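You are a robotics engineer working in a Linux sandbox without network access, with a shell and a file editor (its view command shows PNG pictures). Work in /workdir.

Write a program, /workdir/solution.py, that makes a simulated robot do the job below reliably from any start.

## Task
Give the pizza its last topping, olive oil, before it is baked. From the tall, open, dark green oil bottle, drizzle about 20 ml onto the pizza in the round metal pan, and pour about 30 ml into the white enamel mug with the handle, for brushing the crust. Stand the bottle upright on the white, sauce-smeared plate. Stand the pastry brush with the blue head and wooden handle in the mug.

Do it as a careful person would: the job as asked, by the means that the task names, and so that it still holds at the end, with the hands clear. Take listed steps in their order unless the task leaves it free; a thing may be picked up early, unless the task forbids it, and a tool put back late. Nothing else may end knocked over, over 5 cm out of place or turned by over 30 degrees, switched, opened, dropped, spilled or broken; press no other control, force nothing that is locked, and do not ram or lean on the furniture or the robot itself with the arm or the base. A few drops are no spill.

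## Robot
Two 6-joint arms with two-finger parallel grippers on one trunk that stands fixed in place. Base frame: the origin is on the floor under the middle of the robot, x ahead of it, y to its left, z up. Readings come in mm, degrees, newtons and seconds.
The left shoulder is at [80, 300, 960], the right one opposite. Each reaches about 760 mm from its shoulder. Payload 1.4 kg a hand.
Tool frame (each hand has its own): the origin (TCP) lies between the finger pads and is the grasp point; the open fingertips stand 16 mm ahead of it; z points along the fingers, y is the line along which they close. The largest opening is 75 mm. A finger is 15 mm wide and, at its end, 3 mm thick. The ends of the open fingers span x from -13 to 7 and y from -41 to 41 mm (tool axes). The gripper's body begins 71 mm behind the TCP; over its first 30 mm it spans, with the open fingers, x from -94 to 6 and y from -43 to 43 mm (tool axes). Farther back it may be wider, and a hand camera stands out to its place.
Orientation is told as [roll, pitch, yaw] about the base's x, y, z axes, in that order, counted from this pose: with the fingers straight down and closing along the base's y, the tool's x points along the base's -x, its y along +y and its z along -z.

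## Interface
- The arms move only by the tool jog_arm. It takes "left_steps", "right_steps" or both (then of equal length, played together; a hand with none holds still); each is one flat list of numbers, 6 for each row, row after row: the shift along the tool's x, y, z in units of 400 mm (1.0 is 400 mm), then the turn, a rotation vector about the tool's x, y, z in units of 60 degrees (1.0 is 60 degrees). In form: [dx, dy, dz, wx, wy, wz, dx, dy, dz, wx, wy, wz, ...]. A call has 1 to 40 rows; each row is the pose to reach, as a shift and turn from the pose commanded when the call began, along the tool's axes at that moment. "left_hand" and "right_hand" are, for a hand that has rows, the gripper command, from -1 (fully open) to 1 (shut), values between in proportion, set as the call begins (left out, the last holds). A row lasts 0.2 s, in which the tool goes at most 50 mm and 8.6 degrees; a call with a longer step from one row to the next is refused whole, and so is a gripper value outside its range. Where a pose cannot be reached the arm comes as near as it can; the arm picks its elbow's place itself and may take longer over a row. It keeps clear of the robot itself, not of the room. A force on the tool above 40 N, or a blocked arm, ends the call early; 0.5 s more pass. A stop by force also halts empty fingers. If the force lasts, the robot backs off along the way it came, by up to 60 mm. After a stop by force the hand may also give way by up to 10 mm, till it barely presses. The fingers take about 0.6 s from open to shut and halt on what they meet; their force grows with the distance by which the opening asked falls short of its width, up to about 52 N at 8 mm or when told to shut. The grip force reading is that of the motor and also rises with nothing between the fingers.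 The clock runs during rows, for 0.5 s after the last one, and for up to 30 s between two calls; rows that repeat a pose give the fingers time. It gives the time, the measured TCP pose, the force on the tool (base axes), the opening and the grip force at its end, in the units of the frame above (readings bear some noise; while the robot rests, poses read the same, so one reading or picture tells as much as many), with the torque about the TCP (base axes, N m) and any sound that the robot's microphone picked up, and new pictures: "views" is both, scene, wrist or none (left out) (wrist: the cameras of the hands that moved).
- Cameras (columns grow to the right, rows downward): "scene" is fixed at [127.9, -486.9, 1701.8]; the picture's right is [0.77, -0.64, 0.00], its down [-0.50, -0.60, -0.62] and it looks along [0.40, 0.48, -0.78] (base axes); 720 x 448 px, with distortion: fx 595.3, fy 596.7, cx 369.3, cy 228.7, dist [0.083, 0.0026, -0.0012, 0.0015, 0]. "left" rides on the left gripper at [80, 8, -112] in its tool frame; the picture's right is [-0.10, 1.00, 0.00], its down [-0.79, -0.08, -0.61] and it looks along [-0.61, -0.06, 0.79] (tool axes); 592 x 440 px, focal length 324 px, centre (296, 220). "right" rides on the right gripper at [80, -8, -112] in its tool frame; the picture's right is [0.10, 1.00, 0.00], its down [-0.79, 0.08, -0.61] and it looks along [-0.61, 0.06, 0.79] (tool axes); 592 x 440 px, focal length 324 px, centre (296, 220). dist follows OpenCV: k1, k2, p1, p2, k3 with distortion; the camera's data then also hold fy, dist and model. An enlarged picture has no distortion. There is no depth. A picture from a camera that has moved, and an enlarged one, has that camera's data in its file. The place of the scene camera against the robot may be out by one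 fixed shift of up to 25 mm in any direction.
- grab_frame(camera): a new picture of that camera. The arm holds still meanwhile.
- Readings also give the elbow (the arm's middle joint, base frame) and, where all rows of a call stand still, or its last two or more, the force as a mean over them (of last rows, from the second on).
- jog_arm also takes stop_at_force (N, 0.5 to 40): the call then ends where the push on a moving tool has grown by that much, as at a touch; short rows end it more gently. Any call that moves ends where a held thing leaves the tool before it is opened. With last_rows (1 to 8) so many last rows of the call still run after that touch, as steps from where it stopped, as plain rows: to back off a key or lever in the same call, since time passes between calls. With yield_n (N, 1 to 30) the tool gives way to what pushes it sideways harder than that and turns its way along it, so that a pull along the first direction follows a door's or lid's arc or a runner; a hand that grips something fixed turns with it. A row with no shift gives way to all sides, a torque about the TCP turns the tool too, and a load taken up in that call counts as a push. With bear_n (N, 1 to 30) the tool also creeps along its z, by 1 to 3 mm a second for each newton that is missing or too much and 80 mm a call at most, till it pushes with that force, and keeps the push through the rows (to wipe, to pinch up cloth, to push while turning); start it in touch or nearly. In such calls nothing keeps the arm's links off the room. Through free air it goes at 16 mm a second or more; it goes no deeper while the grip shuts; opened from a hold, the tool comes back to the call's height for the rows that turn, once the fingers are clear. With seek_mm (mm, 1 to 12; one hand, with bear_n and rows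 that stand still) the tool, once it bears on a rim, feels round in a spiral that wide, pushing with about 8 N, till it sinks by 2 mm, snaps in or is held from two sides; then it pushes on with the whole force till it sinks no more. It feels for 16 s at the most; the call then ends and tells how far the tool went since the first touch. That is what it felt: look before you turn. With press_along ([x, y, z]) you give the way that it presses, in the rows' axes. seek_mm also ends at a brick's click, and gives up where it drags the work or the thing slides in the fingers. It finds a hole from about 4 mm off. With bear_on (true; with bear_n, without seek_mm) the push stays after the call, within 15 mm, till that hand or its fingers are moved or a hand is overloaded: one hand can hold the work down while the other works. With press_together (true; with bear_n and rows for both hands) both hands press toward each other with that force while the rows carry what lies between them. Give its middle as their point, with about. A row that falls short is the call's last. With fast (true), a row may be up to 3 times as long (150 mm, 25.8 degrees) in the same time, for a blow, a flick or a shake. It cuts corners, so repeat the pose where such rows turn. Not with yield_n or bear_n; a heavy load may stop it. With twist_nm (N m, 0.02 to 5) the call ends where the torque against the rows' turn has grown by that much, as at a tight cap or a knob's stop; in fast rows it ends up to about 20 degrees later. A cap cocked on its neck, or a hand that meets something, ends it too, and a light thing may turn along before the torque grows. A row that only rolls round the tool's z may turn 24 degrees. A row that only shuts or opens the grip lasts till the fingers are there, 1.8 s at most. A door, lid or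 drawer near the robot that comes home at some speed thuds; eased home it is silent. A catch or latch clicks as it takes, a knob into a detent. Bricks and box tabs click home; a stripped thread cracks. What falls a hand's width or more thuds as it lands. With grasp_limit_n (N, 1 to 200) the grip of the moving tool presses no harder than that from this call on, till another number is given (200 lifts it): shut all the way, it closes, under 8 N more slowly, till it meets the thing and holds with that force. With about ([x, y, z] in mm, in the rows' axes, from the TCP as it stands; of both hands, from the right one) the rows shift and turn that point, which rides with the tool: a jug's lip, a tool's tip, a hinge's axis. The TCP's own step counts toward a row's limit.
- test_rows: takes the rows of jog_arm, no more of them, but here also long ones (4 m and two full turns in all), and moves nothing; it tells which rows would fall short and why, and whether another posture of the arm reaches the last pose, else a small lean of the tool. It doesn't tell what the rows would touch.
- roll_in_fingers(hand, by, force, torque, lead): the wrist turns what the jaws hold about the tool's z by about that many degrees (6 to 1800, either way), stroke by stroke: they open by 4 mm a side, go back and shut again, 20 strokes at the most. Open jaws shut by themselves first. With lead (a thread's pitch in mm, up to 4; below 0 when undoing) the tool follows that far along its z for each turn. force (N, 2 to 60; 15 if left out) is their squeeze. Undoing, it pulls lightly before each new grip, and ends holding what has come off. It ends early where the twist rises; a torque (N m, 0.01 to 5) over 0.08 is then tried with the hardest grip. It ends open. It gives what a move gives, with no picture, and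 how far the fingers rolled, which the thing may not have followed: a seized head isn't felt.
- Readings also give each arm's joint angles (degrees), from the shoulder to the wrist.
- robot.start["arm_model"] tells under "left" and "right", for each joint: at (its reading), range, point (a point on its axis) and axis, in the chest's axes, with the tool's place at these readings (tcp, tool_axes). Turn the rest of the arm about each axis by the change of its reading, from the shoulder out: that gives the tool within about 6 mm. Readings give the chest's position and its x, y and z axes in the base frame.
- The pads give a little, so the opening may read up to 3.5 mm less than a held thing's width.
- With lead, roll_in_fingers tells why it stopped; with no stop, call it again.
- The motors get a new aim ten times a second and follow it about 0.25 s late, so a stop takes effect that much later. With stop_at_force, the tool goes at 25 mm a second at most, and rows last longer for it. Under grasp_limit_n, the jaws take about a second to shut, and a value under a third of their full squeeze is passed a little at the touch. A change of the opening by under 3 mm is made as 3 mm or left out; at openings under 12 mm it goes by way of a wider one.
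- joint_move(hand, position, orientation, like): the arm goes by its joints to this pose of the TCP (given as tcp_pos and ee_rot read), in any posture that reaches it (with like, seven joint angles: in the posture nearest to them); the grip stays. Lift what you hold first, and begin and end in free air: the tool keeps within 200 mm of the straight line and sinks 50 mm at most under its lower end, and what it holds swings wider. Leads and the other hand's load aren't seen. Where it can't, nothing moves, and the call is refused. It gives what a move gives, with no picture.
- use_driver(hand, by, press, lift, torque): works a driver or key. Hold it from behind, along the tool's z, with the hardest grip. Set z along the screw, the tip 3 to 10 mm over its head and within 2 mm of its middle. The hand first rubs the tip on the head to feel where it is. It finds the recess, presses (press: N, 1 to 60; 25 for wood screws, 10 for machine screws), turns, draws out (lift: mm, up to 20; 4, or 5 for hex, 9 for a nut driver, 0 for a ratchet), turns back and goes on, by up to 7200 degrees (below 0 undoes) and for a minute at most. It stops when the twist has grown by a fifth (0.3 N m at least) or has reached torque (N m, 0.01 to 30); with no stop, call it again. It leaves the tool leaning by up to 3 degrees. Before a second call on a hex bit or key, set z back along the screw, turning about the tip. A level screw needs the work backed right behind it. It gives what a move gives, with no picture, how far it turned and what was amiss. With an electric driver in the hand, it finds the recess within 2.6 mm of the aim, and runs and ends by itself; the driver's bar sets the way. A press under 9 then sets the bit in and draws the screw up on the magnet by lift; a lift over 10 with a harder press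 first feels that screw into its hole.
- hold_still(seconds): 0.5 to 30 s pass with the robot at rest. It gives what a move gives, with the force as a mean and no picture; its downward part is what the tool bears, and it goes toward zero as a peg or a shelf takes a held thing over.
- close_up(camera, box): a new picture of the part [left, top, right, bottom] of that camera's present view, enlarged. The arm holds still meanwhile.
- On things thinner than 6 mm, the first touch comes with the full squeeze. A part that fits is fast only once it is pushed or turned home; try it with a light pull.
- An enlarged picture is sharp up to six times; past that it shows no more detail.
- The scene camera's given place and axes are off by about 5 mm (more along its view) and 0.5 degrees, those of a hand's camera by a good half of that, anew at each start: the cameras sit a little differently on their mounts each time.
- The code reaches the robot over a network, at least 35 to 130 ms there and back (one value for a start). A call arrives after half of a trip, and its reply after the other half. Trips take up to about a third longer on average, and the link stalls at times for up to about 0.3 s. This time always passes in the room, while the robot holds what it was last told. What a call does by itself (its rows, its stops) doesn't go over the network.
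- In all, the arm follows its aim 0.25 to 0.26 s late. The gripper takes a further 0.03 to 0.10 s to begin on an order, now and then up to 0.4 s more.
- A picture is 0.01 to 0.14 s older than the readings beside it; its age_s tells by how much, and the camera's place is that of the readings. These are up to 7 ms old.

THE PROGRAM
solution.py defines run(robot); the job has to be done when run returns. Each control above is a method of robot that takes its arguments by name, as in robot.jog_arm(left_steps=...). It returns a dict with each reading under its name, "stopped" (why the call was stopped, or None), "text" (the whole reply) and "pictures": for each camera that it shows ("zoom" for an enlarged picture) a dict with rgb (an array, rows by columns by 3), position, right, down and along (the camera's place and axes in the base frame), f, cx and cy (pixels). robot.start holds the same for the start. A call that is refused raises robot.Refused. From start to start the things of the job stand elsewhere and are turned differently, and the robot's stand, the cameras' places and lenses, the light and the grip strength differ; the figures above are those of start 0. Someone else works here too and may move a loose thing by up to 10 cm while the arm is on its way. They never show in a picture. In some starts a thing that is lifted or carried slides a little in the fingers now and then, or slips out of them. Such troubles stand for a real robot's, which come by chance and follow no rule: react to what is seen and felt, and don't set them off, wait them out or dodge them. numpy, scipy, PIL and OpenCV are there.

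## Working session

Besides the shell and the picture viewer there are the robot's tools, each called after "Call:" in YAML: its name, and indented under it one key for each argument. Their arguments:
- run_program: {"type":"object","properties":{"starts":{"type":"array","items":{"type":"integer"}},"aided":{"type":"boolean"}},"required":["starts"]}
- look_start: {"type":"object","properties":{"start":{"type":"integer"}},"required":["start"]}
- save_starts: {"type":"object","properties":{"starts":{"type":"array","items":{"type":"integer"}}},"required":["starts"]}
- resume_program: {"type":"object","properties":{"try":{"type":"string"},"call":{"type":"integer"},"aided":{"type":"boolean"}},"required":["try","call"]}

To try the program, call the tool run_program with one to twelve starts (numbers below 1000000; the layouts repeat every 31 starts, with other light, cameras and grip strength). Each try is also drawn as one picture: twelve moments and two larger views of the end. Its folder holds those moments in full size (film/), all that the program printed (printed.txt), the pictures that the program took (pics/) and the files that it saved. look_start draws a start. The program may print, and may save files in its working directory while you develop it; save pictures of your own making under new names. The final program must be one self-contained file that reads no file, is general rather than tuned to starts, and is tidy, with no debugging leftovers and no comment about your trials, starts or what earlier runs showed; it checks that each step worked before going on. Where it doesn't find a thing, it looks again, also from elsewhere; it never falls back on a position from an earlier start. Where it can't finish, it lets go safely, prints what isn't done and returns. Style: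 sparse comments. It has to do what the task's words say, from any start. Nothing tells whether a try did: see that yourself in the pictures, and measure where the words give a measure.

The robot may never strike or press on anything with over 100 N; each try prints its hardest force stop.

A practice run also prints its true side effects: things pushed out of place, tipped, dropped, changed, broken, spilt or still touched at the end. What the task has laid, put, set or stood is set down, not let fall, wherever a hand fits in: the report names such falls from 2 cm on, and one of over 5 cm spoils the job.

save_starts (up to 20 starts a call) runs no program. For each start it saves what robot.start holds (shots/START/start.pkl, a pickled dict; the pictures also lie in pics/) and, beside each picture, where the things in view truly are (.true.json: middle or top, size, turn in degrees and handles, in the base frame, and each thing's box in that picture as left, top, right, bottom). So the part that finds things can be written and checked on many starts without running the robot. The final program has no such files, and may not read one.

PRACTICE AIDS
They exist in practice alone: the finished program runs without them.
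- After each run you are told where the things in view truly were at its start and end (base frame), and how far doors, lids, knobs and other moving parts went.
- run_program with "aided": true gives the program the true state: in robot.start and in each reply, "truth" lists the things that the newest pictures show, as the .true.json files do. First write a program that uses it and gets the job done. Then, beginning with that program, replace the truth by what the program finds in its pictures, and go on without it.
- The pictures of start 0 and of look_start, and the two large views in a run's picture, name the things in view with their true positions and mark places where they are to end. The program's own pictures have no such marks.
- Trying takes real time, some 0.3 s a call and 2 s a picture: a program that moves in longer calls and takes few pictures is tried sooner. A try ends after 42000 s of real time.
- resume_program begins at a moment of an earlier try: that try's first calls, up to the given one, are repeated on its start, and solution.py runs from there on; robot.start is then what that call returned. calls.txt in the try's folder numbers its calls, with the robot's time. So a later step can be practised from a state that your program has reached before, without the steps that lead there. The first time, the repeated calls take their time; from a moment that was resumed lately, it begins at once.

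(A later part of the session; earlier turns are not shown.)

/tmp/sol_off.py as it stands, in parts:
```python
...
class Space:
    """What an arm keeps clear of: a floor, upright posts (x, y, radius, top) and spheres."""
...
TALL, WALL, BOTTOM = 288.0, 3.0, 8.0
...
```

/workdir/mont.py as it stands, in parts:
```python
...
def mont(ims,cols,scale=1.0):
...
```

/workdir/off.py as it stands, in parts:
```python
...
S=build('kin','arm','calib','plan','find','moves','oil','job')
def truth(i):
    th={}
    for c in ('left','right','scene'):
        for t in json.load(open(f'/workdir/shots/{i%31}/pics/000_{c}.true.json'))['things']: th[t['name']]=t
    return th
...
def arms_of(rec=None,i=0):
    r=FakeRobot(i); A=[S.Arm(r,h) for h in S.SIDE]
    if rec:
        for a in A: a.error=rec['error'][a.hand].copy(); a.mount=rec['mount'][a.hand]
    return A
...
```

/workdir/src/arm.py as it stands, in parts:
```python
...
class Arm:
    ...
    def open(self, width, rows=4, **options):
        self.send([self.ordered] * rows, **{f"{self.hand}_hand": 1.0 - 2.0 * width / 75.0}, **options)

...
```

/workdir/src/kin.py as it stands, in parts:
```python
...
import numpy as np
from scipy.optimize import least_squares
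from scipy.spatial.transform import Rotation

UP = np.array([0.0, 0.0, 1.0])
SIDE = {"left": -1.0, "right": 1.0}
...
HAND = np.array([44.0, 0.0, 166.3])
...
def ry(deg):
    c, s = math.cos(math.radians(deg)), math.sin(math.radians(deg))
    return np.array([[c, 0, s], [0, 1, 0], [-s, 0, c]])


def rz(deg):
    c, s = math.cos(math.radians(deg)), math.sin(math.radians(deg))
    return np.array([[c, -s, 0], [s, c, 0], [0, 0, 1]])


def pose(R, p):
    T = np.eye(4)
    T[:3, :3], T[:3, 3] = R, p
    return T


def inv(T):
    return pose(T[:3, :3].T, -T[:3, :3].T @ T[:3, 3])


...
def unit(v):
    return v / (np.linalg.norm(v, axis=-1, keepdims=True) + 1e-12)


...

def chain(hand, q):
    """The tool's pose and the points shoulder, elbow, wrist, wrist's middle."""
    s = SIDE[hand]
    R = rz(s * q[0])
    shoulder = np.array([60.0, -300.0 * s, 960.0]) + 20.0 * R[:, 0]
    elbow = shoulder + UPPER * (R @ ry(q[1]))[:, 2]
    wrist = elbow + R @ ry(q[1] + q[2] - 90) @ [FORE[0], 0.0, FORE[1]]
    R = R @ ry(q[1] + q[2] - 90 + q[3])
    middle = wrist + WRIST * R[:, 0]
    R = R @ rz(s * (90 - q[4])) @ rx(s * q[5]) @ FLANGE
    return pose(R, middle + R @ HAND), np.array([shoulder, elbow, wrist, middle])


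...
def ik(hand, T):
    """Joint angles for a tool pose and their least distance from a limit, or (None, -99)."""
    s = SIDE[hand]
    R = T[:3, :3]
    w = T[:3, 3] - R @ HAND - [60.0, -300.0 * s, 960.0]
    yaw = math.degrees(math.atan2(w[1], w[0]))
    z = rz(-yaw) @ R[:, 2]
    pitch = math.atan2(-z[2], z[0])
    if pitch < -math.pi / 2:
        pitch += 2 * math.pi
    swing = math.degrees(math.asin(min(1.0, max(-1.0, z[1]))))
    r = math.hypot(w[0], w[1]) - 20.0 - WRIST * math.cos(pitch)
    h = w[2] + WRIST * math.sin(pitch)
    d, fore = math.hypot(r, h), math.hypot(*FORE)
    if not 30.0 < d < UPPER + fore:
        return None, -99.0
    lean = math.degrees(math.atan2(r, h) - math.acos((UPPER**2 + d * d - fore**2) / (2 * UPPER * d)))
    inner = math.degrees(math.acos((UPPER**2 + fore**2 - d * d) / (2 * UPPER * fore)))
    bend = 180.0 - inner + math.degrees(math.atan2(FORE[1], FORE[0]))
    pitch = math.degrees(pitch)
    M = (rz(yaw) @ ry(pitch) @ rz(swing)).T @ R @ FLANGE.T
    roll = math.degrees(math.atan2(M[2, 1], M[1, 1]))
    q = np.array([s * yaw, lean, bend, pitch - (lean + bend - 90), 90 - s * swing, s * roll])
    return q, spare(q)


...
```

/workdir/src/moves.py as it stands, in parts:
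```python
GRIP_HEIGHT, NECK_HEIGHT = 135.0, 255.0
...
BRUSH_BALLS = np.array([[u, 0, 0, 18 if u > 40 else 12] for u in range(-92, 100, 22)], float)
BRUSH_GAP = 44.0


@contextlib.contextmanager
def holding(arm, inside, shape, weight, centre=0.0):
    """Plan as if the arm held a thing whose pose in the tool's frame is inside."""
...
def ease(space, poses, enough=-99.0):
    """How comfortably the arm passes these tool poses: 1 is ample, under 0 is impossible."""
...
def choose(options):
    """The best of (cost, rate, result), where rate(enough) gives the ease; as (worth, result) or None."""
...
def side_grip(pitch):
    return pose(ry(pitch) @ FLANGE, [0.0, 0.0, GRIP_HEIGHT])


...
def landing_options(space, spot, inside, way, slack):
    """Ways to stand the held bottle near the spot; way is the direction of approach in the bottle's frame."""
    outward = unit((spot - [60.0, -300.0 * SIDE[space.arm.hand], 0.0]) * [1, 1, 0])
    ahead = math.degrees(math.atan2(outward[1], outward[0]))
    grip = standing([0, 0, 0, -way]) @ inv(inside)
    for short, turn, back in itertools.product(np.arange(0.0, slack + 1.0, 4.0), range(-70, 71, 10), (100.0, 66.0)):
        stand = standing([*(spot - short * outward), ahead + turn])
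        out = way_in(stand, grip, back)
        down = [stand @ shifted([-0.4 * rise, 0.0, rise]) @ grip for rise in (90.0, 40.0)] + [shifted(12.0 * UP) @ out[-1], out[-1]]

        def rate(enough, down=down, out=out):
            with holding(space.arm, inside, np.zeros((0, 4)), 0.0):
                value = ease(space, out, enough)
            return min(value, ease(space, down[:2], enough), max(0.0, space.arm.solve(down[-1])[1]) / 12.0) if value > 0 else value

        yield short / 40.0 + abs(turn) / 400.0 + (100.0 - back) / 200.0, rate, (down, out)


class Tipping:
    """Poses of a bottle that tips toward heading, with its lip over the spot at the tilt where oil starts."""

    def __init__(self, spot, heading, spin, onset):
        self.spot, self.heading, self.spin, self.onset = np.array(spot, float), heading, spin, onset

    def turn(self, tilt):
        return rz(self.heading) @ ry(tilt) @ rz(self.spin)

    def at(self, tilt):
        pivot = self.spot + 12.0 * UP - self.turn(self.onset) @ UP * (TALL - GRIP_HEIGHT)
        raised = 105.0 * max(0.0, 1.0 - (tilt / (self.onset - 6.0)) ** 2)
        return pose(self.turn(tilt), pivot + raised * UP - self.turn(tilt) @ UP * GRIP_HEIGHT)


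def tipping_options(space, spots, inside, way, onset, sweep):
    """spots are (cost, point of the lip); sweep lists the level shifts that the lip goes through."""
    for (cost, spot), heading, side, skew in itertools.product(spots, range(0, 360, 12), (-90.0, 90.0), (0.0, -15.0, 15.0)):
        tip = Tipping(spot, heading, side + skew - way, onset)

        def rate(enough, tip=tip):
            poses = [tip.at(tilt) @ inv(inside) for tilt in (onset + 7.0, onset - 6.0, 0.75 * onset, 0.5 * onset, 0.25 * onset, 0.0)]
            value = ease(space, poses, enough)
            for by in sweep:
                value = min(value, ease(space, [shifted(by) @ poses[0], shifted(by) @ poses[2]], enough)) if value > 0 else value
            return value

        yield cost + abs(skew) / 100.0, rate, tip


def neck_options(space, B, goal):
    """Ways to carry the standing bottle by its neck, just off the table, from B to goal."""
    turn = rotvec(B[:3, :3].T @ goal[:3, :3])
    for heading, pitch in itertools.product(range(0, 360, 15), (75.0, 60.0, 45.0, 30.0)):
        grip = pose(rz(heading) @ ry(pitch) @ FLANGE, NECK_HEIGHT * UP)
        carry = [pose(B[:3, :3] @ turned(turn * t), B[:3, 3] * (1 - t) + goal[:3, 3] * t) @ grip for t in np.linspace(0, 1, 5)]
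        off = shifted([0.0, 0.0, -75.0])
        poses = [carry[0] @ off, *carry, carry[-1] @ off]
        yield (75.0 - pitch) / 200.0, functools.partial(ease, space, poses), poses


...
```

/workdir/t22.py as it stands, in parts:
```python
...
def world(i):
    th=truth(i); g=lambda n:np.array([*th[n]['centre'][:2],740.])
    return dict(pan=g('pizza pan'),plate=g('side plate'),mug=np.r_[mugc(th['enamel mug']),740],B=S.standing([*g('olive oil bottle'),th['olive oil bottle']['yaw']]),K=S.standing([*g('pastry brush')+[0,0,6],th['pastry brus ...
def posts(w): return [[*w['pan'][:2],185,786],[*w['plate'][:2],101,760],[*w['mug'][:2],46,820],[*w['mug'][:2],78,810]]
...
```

View /workdir/start0/pics/000_scene.png

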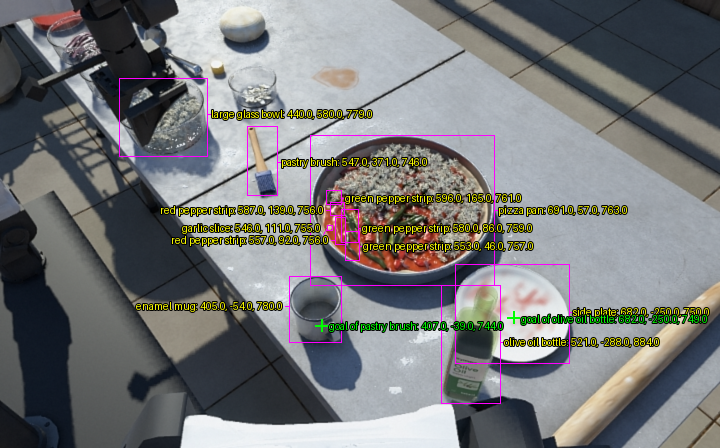

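```bash
cd /workdir; ls runs; ls runs/007_start0 runs/007_start0/pics | head -120; cat src/x4.py; cat mont.py; python - <<'E'
from off import *
for i in range(31):
    th=truth(i)
    print(i,*[f"{n[:6]}:{np.array(t['centre'][:2]).round().astype(int)}/{t['yaw']:.0f}" for n,t in sorted(th.items()) if n in('pizza pan','side plate','enamel mug','olive oil bottle','pastry brush')])
print(truth(0))
E
```

```text
003_start0
004_start0
004_start1
004_start19
004_start3
005_start0
006_start0
007_start0
008_start0
008_start1
008_start19
009_start24
009_start26
009_start9
010_start0
010_start1
010_start19
runs/007_start0:
calls.txt
film
film.png
log.pkl
pics
printed.txt
solution.py

runs/007_start0/pics:
000_left.json
000_left.png
000_right.json
000_right.png
000_scene.json
000_scene.png
013_right.json
013_right.png
015_left.json
015_left.png
017_zoom.json
017_zoom.png
019_zoom.json
019_zoom.png
021_zoom.json
021_zoom.png
024_zoom.json
024_zoom.png
026_zoom.json
026_zoom.png
028_zoom.json
028_zoom.png
030_zoom.json
030_zoom.png
032_zoom.json
032_zoom.png
034_zoom.json
034_zoom.png
037_zoom.json
037_zoom.png
039_zoom.json
039_zoom.png
041_zoom.json
041_zoom.png
043_zoom.json
043_zoom.png
045_zoom.json
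045_zoom.png
048_zoom.json
048_zoom.png
050_zoom.json
050_zoom.png
052_zoom.json
052_zoom.png
055_left.json
055_left.png


def aimed(arm, eye, at, row=100.0):
    d = np.subtract(at, eye)
    down = math.degrees(math.atan2(-d[2], math.hypot(d[0], d[1])) - math.atan((HEIGHT / 2 - row) / FOCAL))
    R = rz(math.degrees(math.atan2(d[1], d[0]))) @ ry(down + 37.7) @ FLANGE
    return pose(R, eye - R @ arm.mount[:3, 3])

def run(robot):
    robot = Spy(robot); arms = [Arm(robot, h) for h in SIDE]
    try:
        t = _time.time()
        for a in arms: rise(a, 1085.0)
        for a in sorted(arms, key=lambda a: -abs(a.told[1, 3])): a.follow([REST])
        views = []
        for a in arms:
            for q in SURVEY:
                a.follow([q], rest=1); log(a.hand, a.joints() - a.aim, a.miss()); views.append(a.look())
        log('real', _time.time() - t, 'sim', a.clock)
        pairs = matches(views); e = calibrate(arms, views, pairs)
        P = crossings(views, pairs)
        log('cal', e, len(pairs), sum(len(p[2]) for p in pairs), np.median(P[:, 2]), arms[0].error, arms[1].error, _time.time() - t)
        for a in arms: a.aim = a.joints()
        th = {t['name']: t for t in REC['truth0'] + [t for e in REC['calls'] for t in e[2].get('truth', [])]}
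        g = lambda n: th[n]['centre'][:2]
        posts = [[*g('olive oil bottle'), 55, 1035], [*g('enamel mug'), 70, 822], [*g('pizza pan'), 190, 788]]
        rng = np.random.default_rng(0)
        for a, b in (arms, arms[::-1]):
            sp = Space(a, 815, posts, b.spheres(b.aim))
            for name, z, els, dist, zoom, n in (('olive oil bottle', 885, (0, 35), (300, 420), 1.0, 4), ('enamel mug', 790, (25, 80), (230, 380), 2.5, 2), ('side plate', 750, (15, 70), (230, 450), 1.8, 2), ('pastry brush', 745, (25, 85), (230, 380), 1.8, 3)):
                at = np.array([*g(name), z]); used = []
                for it in range(6000):
                    d = rz(rng.uniform(-180, 180)) @ ry(-rng.uniform(*els)) @ [1, 0, 0]
                    if any(d @ u > .92 for u in used): continue
                    q, room = a.solve(aimed(a, at + d * rng.uniform(*dist), at, 140 if zoom == 1 else 90))
                    if room < 3 or abs(q[4] - 90) > 72 or sp.room(q) < 30: continue
                    path = sp.route(a.aim, q)
                    if not path: continue
                    a.follow(path, rest=1); m0 = a.miss(); a.settle(); log(name, m0, a.miss(), a.aim - a.joints())
                    note('shot', name=name)
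                    if zoom == 1:
                        for dz in (-75, 75): a.look(at + [0, 0, dz], 2.2)
                    else: a.look(at, zoom)
                    used.append(d)
                    if len(used) >= n: break
            a.follow(sp.route(a.aim, REST))
    finally:
        dump(arms)
import cv2,numpy as np,pickle,sys
def mont(ims,cols,scale=1.0):
    ims=[cv2.resize(i,None,fx=scale,fy=scale,interpolation=cv2.INTER_AREA) if scale!=1 else i for i in ims]
    h=max(i.shape[0] for i in ims);w=max(i.shape[1] for i in ims)
    rows=(len(ims)+cols-1)//cols
    out=np.zeros((rows*h,cols*w,3),np.uint8)
    for k,i in enumerate(ims):
        if i.ndim==2: i=cv2.cvtColor(i,cv2.COLOR_GRAY2BGR)
        r,c=divmod(k,cols); out[r*h:r*h+i.shape[0],c*w:c*w+i.shape[1]]=i
    return out
if __name__=='__main__':
    cam=sys.argv[1]; ids=[int(a) for a in sys.argv[3:]]
    ims=[]
    for i in ids:
        s=pickle.load(open(f'shots/{i}/start.pkl','rb'))
        im=np.ascontiguousarray(s['pictures'][cam]['rgb'][:,:,::-1])
        cv2.putText(im,str(i),(5,25),0,0.8,(0,255,255),2)
        ims.append(im)
    cv2.imwrite(sys.argv[2],mont(ims,3 if len(ims)>4 else 2))
0 enamel:[405 -54]/-98 olive :[ 521 -288]/-53 pastry:[547 371]/-113 pizza :[691  57]/90 side p:[ 682 -250]/-179
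1 enamel:[470  81]/-162 olive :[457 -52]/106 pastry:[607 471]/161 pizza :[741 107]/90 side p:[ 710 -215]/98
2 enamel:[432  17]/80 olive :[ 477 -150]/15 pastry:[509 426]/60 pizza :[691 107]/90 side p:[ 808 -238]/-99
3 enamel:[406 132]/-35 olive :[ 436 -146]/-81 pastry:[642 408]/-8 pizza :[691  57]/90 side p:[ 678 -279]/176
4 enamel:[387 -24]/146 olive :[ 435 -247]/-53 pastry:[566 395]/150 pizza :[691  57]/90 side p:[ 654 -317]/-4
5 enamel:[420  82]/92 olive :[ 448 -247]/-178 pastry:[591 334]/-132 pizza :[741   7]/90 side p:[ 733 -322]/-24
6 enamel:[383 -51]/178 olive :[ 521 -189]/-41 pastry:[612 368]/179 pizza :[691  57]/90 side p:[ 683 -321]/0
7 enamel:[380  41]/117 olive :[ 482 -229]/107 pastry:[630 351]/164 pizza :[691  57]/90 side p:[ 648 -264]/-177
8 enamel:[424 147]/-176 olive :[ 476 -310]/-122 pastry:[527 341]/-154 pizza :[741  57]/90 side p:[ 835 -283]/59
9 enamel:[375  62]/-17 olive :[ 385 -208]/157 pastry:[541 353]/170 pizza :[641  57]/90 side p:[ 613 -258]/-95
10 enamel:[377  12]/170 olive :[ 435 -207]/-127 pastry:[558 400]/119 pizza :[641 107]/90 side p:[ 638 -228]/-147
11 enamel:[378  -3]/-164 olive :[ 531 -195]/-7 pastry:[552 435]/-154 pizza :[691 107]/90 side p:[ 703 -254]/-1
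12 enamel:[386 -79]/16 olive :[ 419 -288]/57 pastry:[452 310]/-84 pizza :[691  57]/90 side p:[ 751 -273]/120
13 enamel:[ 472 -121]/-88 olive :[ 525 -235]/-158 pastry:[532 318]/17 pizza :[741  57]/90 side p:[ 803 -296]/-159
14 enamel:[397 -76]/-78 olive :[ 510 -302]/117 pastry:[600 333]/30 pizza :[691  57]/90 side p:[ 718 -299]/-94
15 enamel:[351 134]/-108 olive :[ 406 -229]/76 pastry:[549 409]/99 pizza :[641 107]/90 side p:[ 698 -234]/-124
16 enamel:[453  97]/127 olive :[ 484 -151]/12 pastry:[675 380]/-164 pizza :[741  57]/90 side p:[ 728 -279]/-113
17 enamel:[402 -27]/55 olive :[ 523 -250]/84 pastry:[621 338]/-149 pizza :[691  57]/90 side p:[ 741 -276]/-149
18 enamel:[398 -27]/24 olive :[ 410 -369]/-145 pastry:[556 324]/90 pizza :[691   7]/90 side p:[ 766 -354]/164
19 enamel:[380  61]/-119 olive :[ 489 -184]/-11 pastry:[602 355]/-165 pizza :[691  57]/90 side p:[ 663 -269]/103
20 enamel:[403 117]/16 olive :[ 402 -282]/74 pastry:[487 338]/28 pizza :[691  57]/90 side p:[ 686 -261]/0
21 enamel:[381 115]/14 olive :[ 428 -235]/146 pastry:[456 339]/-43 pizza :[691  57]/90 side p:[ 760 -271]/-170
22 enamel:[361 -48]/164 olive :[ 474 -363]/19 pastry:[396 299]/107 pizza :[641   7]/90 side p:[ 683 -324]/-67
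23 enamel:[451 114]/-166 olive :[ 446 -203]/-104 pastry:[492 381]/166 pizza :[741 107]/90 side p:[ 807 -221]/-171
24 enamel:[338 185]/63 olive :[ 308 -178]/102 pastry:[505 421]/78 pizza :[641 107]/90 side p:[ 553 -238]/161
25 enamel:[448  81]/85 olive :[ 396 -160]/159 pastry:[550 418]/170 pizza :[691 107]/90 side p:[ 698 -244]/113
26 enamel:[382 118]/-62 olive :[507  62]/116 pastry:[258 585]/-129 pizza :[449 458]/135 side p:[727 245]/64
27 enamel:[345 -31]/-148 olive :[ 539 -331]/-16 pastry:[640 267]/19 pizza :[641   7]/90 side p:[ 750 -348]/-22
28 enamel:[388 128]/5 olive :[456 -36]/-2 pastry:[542 383]/172 pizza :[691 107]/90 side p:[ 740 -238]/61
29 enamel:[360 -64]/70 olive :[ 365 -254]/-7 pastry:[481 371]/103 pizza :[641  57]/90 side p:[ 698 -265]/13
30 enamel:[448  40]/-162 olive :[ 479 -221]/-8 pastry:[566 359]/-40 pizza :[741  57]/90 side p:[ 776 -297]/-76
{'olive oil bottle': {'name': 'olive oil bottle', 'centre': [521.0, -288.0, 884.0], 'size': [62.0, 62.0, 288.0], 'yaw': -53.0, 'tilt': 0, 'foot_top_z': [740.0, 1028.0], 'box': [441, 285, 500, 403]}, 'pizza pan': {'name': 'pizza pan', 'centre': [691.0, 57.0, 763.0], 'size': [362.0, 362.0, 46.0], 'yaw': 90.0, 'tilt': 0, 'foot_top_z': [740.0, 786.0], 'box': [310, 135, 494, 285]}, 'enamel mug': {'name': 'enamel mug', 'centre': [405.0, -54.0, 780.0], 'size': [118.0, 86.0, 80.0], 'yaw': -98.0, 'tilt': 0, 'foot_top_z': [740.0, 820.0], 'handles': [[397.0, -110.0, 791.0]], 'box': [289, 276, 341, 342]}, 'side plate': {'name': 'side plate', 'centre': [682.0, -250.0, 750.0], 'size': [200.0, 197.0, 20.0], 'yaw': -179.0, 'tilt': 0, 'foot_top_z': [740.0, 760.0], 'box': [455, 264, 569, 363]}, 'pastry brush': {'name': 'pastry brush', 'centre': [547.0, 371.0, 746.0], 'size': [206.0, 36.0, 11.0], 'yaw': -113.0, 'tilt': 0, 'foot_top_z':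 [740.0, 751.0], 'handles': [[562.0, 407.0, 745.0]], 'box': [247, 126, 277, 195]}, 'mug': {'name': 'mug', 'top': [407.0, -39.0, 744.0], 'size': [57.0, 57.0], 'yaw': -98.0}, 'large glass bowl': {'name': 'large glass bowl', 'centre': [440.0, 580.0, 779.0], 'size': [181.0, 179.0, 78.0], 'yaw': 90.0, 'tilt': 0, 'foot_top_z': [740.0, 818.0], 'box': [119, 78, 207, 156]}, 'garlic slice': {'name': 'garlic slice', 'centre': [546.0, 111.0, 755.0], 'size': [17.0, 15.0, 2.0], 'yaw': 90.0, 'tilt': 0, 'foot_top_z': [754.0, 756.0], 'box': [327, 225, 332, 230]}, 'green pepper strip': {'name': 'green pepper strip', 'centre': [553.0, 46.0, 757.0], 'size': [69.0, 32.0, 6.0], 'yaw': 90.0, 'tilt': 0, 'foot_top_z': [754.0, 760.0], 'box': [345, 231, 359, 260]}, 'red pepper strip': {'name': 'red pepper strip', 'centre': [557.0, 92.0, 756.0], 'size': [63.0, 39.0, 4.0], 'yaw': 90.0, 'tilt': 0, 'foot_top_z': [754.0, 758.0], 'box': [335, 217, 345, 244]}}
```

```bash
cd /workdir; python - <<'E'
import glob,cv2
from mont import mont
fs=sorted(glob.glob('runs/007_start0/pics/*.png'))[3:]
ims=[cv2.putText(cv2.imread(f),f.split('/')[-1][:3],(5,25),0,0.8,(0,255,255),2) for f in fs]
sel=[0,1,2,10,12,13,14,15,16,17,18,19]
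cv2.imwrite('v/a.png',mont([ims[i] for i in sel if i<len(ims)],4,0.7)); print(len(ims))
E
cat runs/007_start0/printed.txt | head -50
```

```text
20
up t 16.7 dq [-0.1  0.7  0.5 -0.1  0.4  0.1] tilt 1.16 lip [ 522.2 -290.  1080. ] true [519.0, -289.0, 932.0] 1 mid [ 519.3 -289.4  936. ]
0 t 20.4 dq [-0.1 -1.4  0.2  0.9 -0.1 -0.4] tilt 0.53 lip [ 656.4 -151.3 1146.2] true [656.0, -151.0, 997.0] 2 mid [ 657.5 -152.  1002.2]
69 t 25.6 dq [-0.2 -1.5  0.3  1.9 -0.5  0.9] tilt 68.21 lip [630.4   9.6 948.5] true [651.0, -124.0, 893.0] 70 mid [ 653.1 -122.2  895.1]
74 t 27.5 dq [-0.2 -1.7  0.4  1.8 -0.7  0.7] tilt 73.19 lip [629.7  14.2 930.3] true [652.0, -123.0, 886.0] 75 mid [ 653.8 -121.5  888.7]
78 t 29.1 dq [-0.2 -1.4  0.3  1.5 -0.5  0.9] tilt 76.99 lip [629.6  17.7 913.3] true [652.0, -122.0, 879.0] 78 mid [ 654.1 -120.5  880.9]
80 t 30.2 dq [-0.2 -1.5  0.2  1.7 -0.5  0.9] tilt 79.03 lip [629.9  19.1 904.6] true [652.0, -122.0, 875.0] 80 mid [ 654.4 -120.2  877.2]
82 t 31.4 dq [-0.2 -1.   0.2  1.4 -0.5  0.9] tilt 81.13 lip [629.7  18.7 900.5] true [652.0, -123.0, 876.0] 83 mid [ 654.4 -121.4  878.3]
83 t 32.4 dq [-0.2 -0.7  0.1  1.2 -0.9  0.8] tilt 82.13 lip [629.2  18.7 898.4] true [652.0, -123.0, 877.0] 84 mid [ 654.6 -121.6  878.7]
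84 t 33.4 dq [-0.2 -0.5  0.1  1.1 -0.6  0.7] tilt 83.34 lip [629.1  18.7 896.1] true [652.0, -124.0, 877.0] 85 mid [ 654.1 -122.1  879.4]
85 t 34.4 dq [-0.3 -0.3  0.1  1.2 -1.   0.9] tilt 84.13 lip [629.   18.5 894.5] true [652.0, -124.0, 878.0] 85 mid [ 654.4 -122.5  879.8]
86 t 35.4 dq [-0.3 -0.1  0.1  1.  -0.7  0.6] tilt 85.52 lip [629.3  17.8 892. ] true [652.0, -124.0, 879.0] 87 mid [ 654.6 -123.5  880.7]
87 t 36.4 dq [-0.3  0.2  0.1  1.  -0.9  0.4] tilt 86.71 lip [628.6  18.5 889.5] true [652.0, -125.0, 879.0] 88 mid [ 654.6 -122.9  881.2]
88 t 37.4 dq [-0.3  0.4 -0.1  1.  -0.6  0.7] tilt 87.54 lip [629.4  18.6 889.1] true [652.0, -125.0, 881.0] 89 mid [ 654.7 -123.   882.9]
89 t 38.4 dq [-0.1  0.6 -0.   0.9 -0.3  0.4] tilt 88.83 lip [628.9  18.8 886.6] true [652.0, -124.0, 882.0] 90 mid [ 653.9 -123.   883.7]
90 t 39.4 dq [-0.2  0.4 -0.   0.9 -0.7  0.6] tilt 89.58 lip [629.2  19.2 888.7] true [652.0, -124.0, 886.0] 91 mid [ 654.8 -122.5  887.6]
90 t 40.3 dq [-0.2  0.4 -0.   0.9 -0.7  0.6] tilt 89.58 lip [629.3  19.3 888.8] true [652.0, -124.0, 886.0] 91 mid [ 654.9 -122.4  887.7]
90 t 41.3 dq [-0.2  0.4 -0.1  0.9 -0.7  0.6] tilt 89.60 lip [629.3  19.4 888.9] true [652.0, -124.0, 886.0] 91 mid [ 654.9 -122.3  887.9]
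90 t 42.3 dq [-0.2  0.4 -0.1  0.9 -0.7  0.6] tilt 89.60 lip [629.4  19.4 889.1] true [652.0, -124.0, 886.0] 91 mid [ 655.  -122.3  888.1]
90 t 43.3 dq [-0.2  0.4 -0.1  0.9 -0.7  0.6] tilt 89.60 lip [629.4  19.3 889.3] true [653.0, -124.0, 886.0] 91 mid [ 655.  -122.4  888.3]
0 t 50.9 dq [ 0.1  0.1 -1.   0.5 -0.1 -0.3] tilt 0.54 lip [ 660.9 -148.8 1141.3] true [661.0, -146.0, 991.0] 2 mid [ 662.2 -149.2  997.3]
ik! left None -99.0
Traceback (most recent call last):
  File "solution.py", line 210, in run
    try: go(robot)
         ~~^^^^^^^
  File "solution.py", line 242, in go
    L.joints(L.view([480,150,1050],[640,20,760])); L.zoom([650,30,760],2)
    ~~~~~~~~^^^^^^^^^^^^^^^^^^^^^^^^^^^^^^^^^^^^^
  File "solution.py", line 188, in joints
    Ts=[fk(s.h,q0+(q1-q0)*t) for t in np.linspace(0,1,41)]
                   ~~^~~
TypeError: unsupported operand type(s) for -: 'NoneType' and 'float'
```

View /workdir/v/a.png

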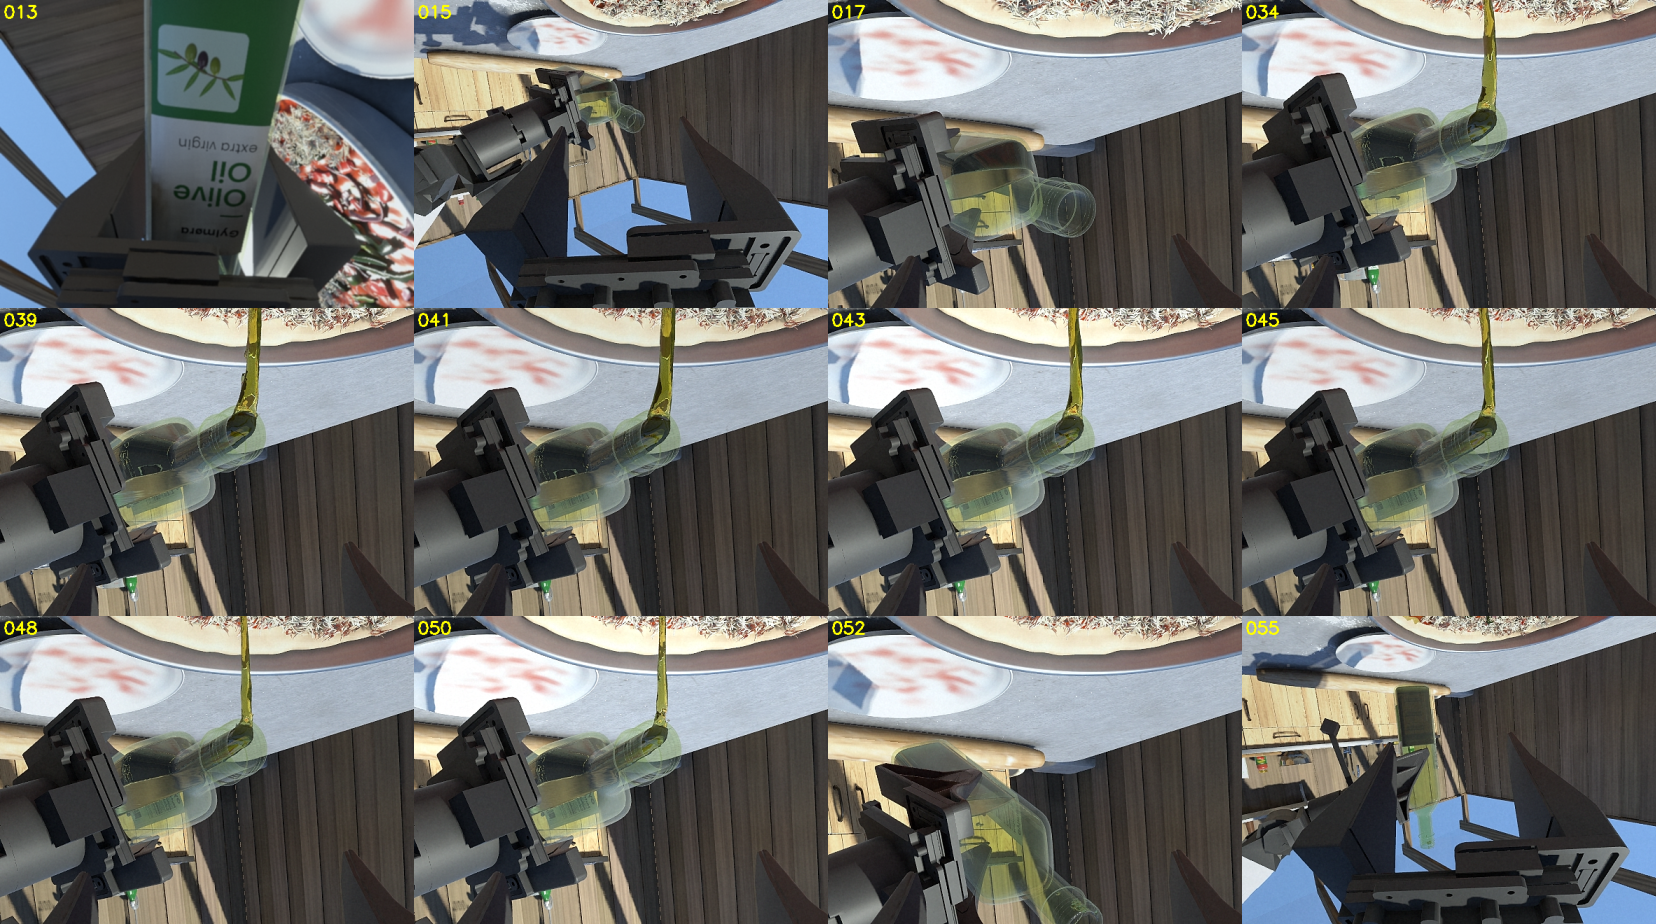

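```bash
cd /workdir; python - <<'E'
import re
s=open('src/moves.py').read()
a=s.index('class Tipping:'); b=s.index('def neck_options')
s=s[:a]+'''class Tipping:
    """Poses of a bottle that tips toward heading, with its lip over the spot at the tilt where oil starts."""

    def __init__(self, hand, spot, sweep, heading, spin, onset):
        self.hand, self.spot, self.sweep, self.heading, self.spin, self.onset = hand, spot, sweep, heading, spin, onset

    def turn(self, tilt):
        return rz(self.heading) @ ry(tilt) @ rz(self.spin)

    def at(self, tilt, phase=0.0):
        """The phase takes the lip round an ellipse, turning about the shoulder so that the wrist's joints rest."""
        pivot = self.spot + 12.0 * UP - self.turn(self.onset) @ UP * (TALL - GRIP_HEIGHT)
        raised = 105.0 * max(0.0, 1.0 - (tilt / (self.onset - 6.0)) ** 2)
        out = (self.spot - shoulder_of(self.hand)) * [1, 1, 0]
        swing = rz(math.degrees(self.sweep[0] * math.sin(phase) / np.linalg.norm(out)))
        B = pose(self.turn(tilt), pivot + raised * UP - self.turn(tilt) @ UP * GRIP_HEIGHT - self.sweep[1] * math.cos(phase) * unit(out))
        return pose(swing, shoulder_of(self.hand) - swing @ shoulder_of(self.hand)) @ B


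def tipping_options(space, name, foot, inside, way, onset):
    """Ways to pour onto the pizza or into the mug; way is the direction of approach in the bottle's frame."""
    hand = space.arm.hand
    out = unit((foot - shoulder_of(hand)) * [1, 1, 0])
    ahead = math.degrees(math.atan2(out[1], out[0]))
    for (short, sweep), height, side, turn, skew in itertools.product(
            SWEEPS[name], (125.0, 140.0, 160.0), (-90.0, 90.0), range(-60, 61, 12), (0.0, -15.0, 15.0, -30.0, 30.0)):
        tip = Tipping(hand, foot - short * out + height * UP, sweep, ahead + turn - side, side + skew - way, onset)
        stages = [(onset + 7.0, math.pi), (onset + 7.0, 0.5 * math.pi), (onset + 7.0, -0.5 * math.pi)] if any(sweep) else []
        stages += [(onset + 7.0, 0.0), (onset - 6.0, 0.0)] + [(part * onset, 0.0) for part in (0.75, 0.5, 0.25, 0.0)]
        rate = lambda enough, tip=tip, stages=stages: ease(space, (tip.at(*stage) @ inv(inside) for stage in stages), enough)
        yield short / 200.0 + (height - 125.0) / 70.0 + abs(skew) / 200.0 + abs(turn) / 1000.0, rate, tip


'''+s[b:]
s=s.replace('''BRUSH_GAP = 44.0
''','''BRUSH_GAP = 44.0
# Where the lip goes: how far short of the vessel's middle, and the half-axes of its sweep across and along the arm.
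SWEEPS = {"pan": ((0.0, (70.0, 55.0)), (20.0, (70.0, 45.0)), (40.0, (70.0, 35.0)), (60.0, (65.0, 25.0)), (80.0, (55.0, 15.0))),
          "mug": ((0.0, (0.0, 0.0)),)}
''')
s=s.replace('unit((spot - [60.0, -300.0 * SIDE[space.arm.hand], 0.0]) * [1, 1, 0])','unit((spot - shoulder_of(space.arm.hand)) * [1, 1, 0])')
open('src/moves.py','w').write(s)
k=open('src/kin.py').read()
k=k.replace('from scipy.optimize import least_squares\n','')
k=k.replace('''def chain(hand, q):''','''def shoulder_of(hand):
    return np.array([60.0, -300.0 * SIDE[hand], 960.0])


def chain(hand, q):''')
k=k.replace('shoulder = np.array([60.0, -300.0 * s, 960.0]) + 20.0 * R[:, 0]','shoulder = shoulder_of(hand) + 20.0 * R[:, 0]').replace('R @ HAND - [60.0, -300.0 * s, 960.0]','R @ HAND - shoulder_of(hand)')
open('src/kin.py','w').write(k)
E
cat > t23.py <<'E'
from t22 import *
A=arms_of()
for i in range(31):
    w=world(i); a=A[i!=26]; t=time.time(); o=[]
    low=S.Space(a,740+38,posts(w))
    for pitch in (12,20):
      grip=S.side_grip(pitch)
      with S.holding(a,S.inv(grip),S.BOTTLE_BALLS,8.5,110):
        for n in ('pan','mug'):
            p=S.choose(S.tipping_options(low,n,w[n],S.inv(grip),0,84))
            o.append(f"{n} {p[0]:5.2f} {np.linalg.norm((p[1].spot-w[n])[:2]):2.0f} z{p[1].spot[2]-740:.0f} h{p[1].heading:4.0f} s{p[1].spin:4.0f}" if p else None)
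    print(i,*o,'t%.0f'%(time.time()-t),sep=' | ')
E
python t23.py
```

```text
0 | pan  0.59 20 z140 h 107 s -75 | mug  0.64  0 z140 h 127 s -60 | pan  0.49 40 z125 h 107 s -60 | mug  0.45  0 z140 h 127 s -60 | t0
1 | pan  0.38 60 z140 h  97 s -75 | mug  0.64  0 z140 h 132 s -60 | pan  0.24 80 z140 h 109 s -75 | mug  0.45  0 z140 h 132 s -60 | t1
2 | pan  0.49 40 z140 h -45 s  75 | mug  0.64  0 z140 h 129 s -60 | pan  0.39 60 z125 h 111 s -60 | mug  0.45  0 z140 h 129 s -60 | t1
3 | pan  0.59 20 z140 h 107 s -75 | mug  0.64  0 z140 h 143 s -60 | pan  0.49 40 z125 h 107 s -60 | mug  0.45  0 z140 h 143 s -60 | t1
4 | pan  0.59 20 z140 h 107 s -75 | mug  0.64  0 z140 h 128 s -60 | pan  0.49 40 z125 h 107 s -60 | mug  0.45  0 z140 h 128 s -60 | t1
5 | pan  0.50 40 z140 h 114 s -75 | mug  0.64  0 z140 h 135 s -60 | pan  0.44 40 z140 h 102 s -75 | mug  0.45  0 z140 h -45 s  60 | t1
6 | pan  0.59 20 z140 h 107 s -75 | mug  0.64  0 z140 h 126 s -60 | pan  0.49 40 z125 h 107 s -60 | mug  0.45  0 z140 h 126 s -60 | t1
7 | pan  0.59 20 z140 h 107 s -75 | mug  0.64  0 z140 h 135 s -60 | pan  0.49 40 z125 h 107 s -60 | mug  0.45  0 z140 h 135 s -60 | t1
8 | pan  0.48 40 z140 h  94 s -75 | mug  0.64  0 z140 h 140 s -60 | pan  0.34 60 z140 h 106 s -75 | mug  0.45  0 z140 h 140 s -60 | t1
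9 | pan  0.70  0 z140 h 122 s -75 | mug  0.64  0 z140 h 141 s -60 | pan  0.64  0 z140 h 110 s -75 | mug  0.45  0 z140 h 141 s -60 | t0
10 | pan  0.63  0 z140 h 101 s -75 | mug  0.64  0 z140 h 133 s -60 | pan  0.54 20 z140 h 113 s -75 | mug  0.45  0 z140 h 133 s -60 | t0
11 | pan  0.49 40 z140 h -45 s  75 | mug  0.64  0 z140 h 132 s -60 | pan  0.39 60 z125 h 111 s -60 | mug  0.45  0 z140 h 132 s -60 | t1
12 | pan  0.59 20 z140 h 107 s -75 | mug  0.62  0 z140 h 113 s -60 | pan  0.49 40 z125 h 107 s -60 | mug  0.45  0 z140 h 125 s -60 | t0
13 | pan  0.48 40 z140 h  94 s -75 | mug  0.64  0 z140 h 115 s -60 | pan  0.34 60 z140 h -50 s  75 | mug  0.45  0 z140 h 115 s -60 | t0
14 | pan  0.59 20 z140 h 107 s -75 | mug  0.64  0 z140 h 126 s -60 | pan  0.49 40 z125 h 107 s -60 | mug  0.45  0 z140 h 126 s -60 | t0
15 | pan  0.63  0 z140 h 101 s -75 | mug  0.64  0 z140 h 147 s -60 | pan  0.54 20 z140 h 113 s -75 | mug  0.45  0 z140 h 147 s -60 | t1
16 | pan  0.48 40 z140 h  94 s -75 | mug  0.64  0 z140 h 134 s -60 | pan  0.34 60 z140 h 106 s -75 | mug  0.45  0 z140 h 134 s -60 | t1
17 | pan  0.59 20 z140 h 107 s -75 | mug  0.64  0 z140 h 128 s -60 | pan  0.49 40 z125 h 107 s -60 | mug  0.45  0 z140 h 128 s -60 | t1
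18 | pan  0.69  0 z140 h 104 s -75 | mug  0.64  0 z140 h 129 s -60 | pan  0.55 20 z140 h 116 s -75 | mug  0.45  0 z140 h 129 s -60 | t1
19 | pan  0.59 20 z140 h 107 s -75 | mug  0.64  0 z140 h 139 s -60 | pan  0.49 40 z125 h 107 s -60 | mug  0.45  0 z140 h 139 s -60 | t0
20 | pan  0.59 20 z140 h 107 s -75 | mug  0.64  0 z140 h 142 s -60 | pan  0.49 40 z125 h 107 s -60 | mug  0.45  0 z140 h 142 s -60 | t1
21 | pan  0.59 20 z140 h 107 s -75 | mug  0.64  0 z140 h 143 s -60 | pan  0.49 40 z125 h 107 s -60 | mug  0.45  0 z140 h 143 s -60 | t1
22 | pan  0.71  0 z125 h 118 s -60 | mug  0.64  0 z140 h 128 s -60 | pan  0.71  0 z125 h 118 s -60 | mug  0.45  0 z140 h 128 s -60 | t0
23 | pan  0.38 60 z140 h  97 s -75 | mug  0.64  0 z140 h 136 s -60 | pan  0.24 80 z140 h 109 s -75 | mug  0.45  0 z140 h 136 s -60 | t1
24 | pan  0.63  0 z140 h 101 s -75 | mug  0.64  0 z140 h 150 s -60 | pan  0.54 20 z140 h 113 s -75 | mug  0.45  0 z140 h 150 s -60 | t1
25 | pan  0.49 40 z140 h 111 s -75 | mug  0.64  0 z140 h 133 s -60 | pan  0.39 60 z125 h 111 s -60 | mug  0.45  0 z140 h -47 s  60 | t1
26 | pan  0.69  0 z125 h -56 s  60 | mug  0.40  0 z140 h-106 s  60 | pan  0.71  0 z125 h -68 s  60 | mug  0.45  0 z140 h-118 s  60 | t1
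27 | pan  0.71  0 z125 h 118 s -60 | mug  0.64  0 z140 h 133 s -60 | pan  0.71  0 z125 h 118 s -60 | mug  0.45  0 z140 h 133 s -60 | t1
28 | pan  0.49 40 z140 h 111 s -75 | mug  0.64  0 z140 h 144 s -60 | pan  0.39 60 z125 h 111 s -60 | mug  0.45  0 z140 h 144 s -60 | t1
29 | pan  0.70  0 z140 h 122 s -75 | mug  0.62  0 z140 h 115 s -60 | pan  0.64  0 z140 h 110 s -75 | mug  0.45  0 z140 h 127 s -60 | t0
30 | pan  0.48 40 z140 h  94 s -75 | mug  0.64  0 z140 h 131 s -60 | pan  0.34 60 z140 h 106 s -75 | mug  0.45  0 z140 h -49 s  60 | t1
```

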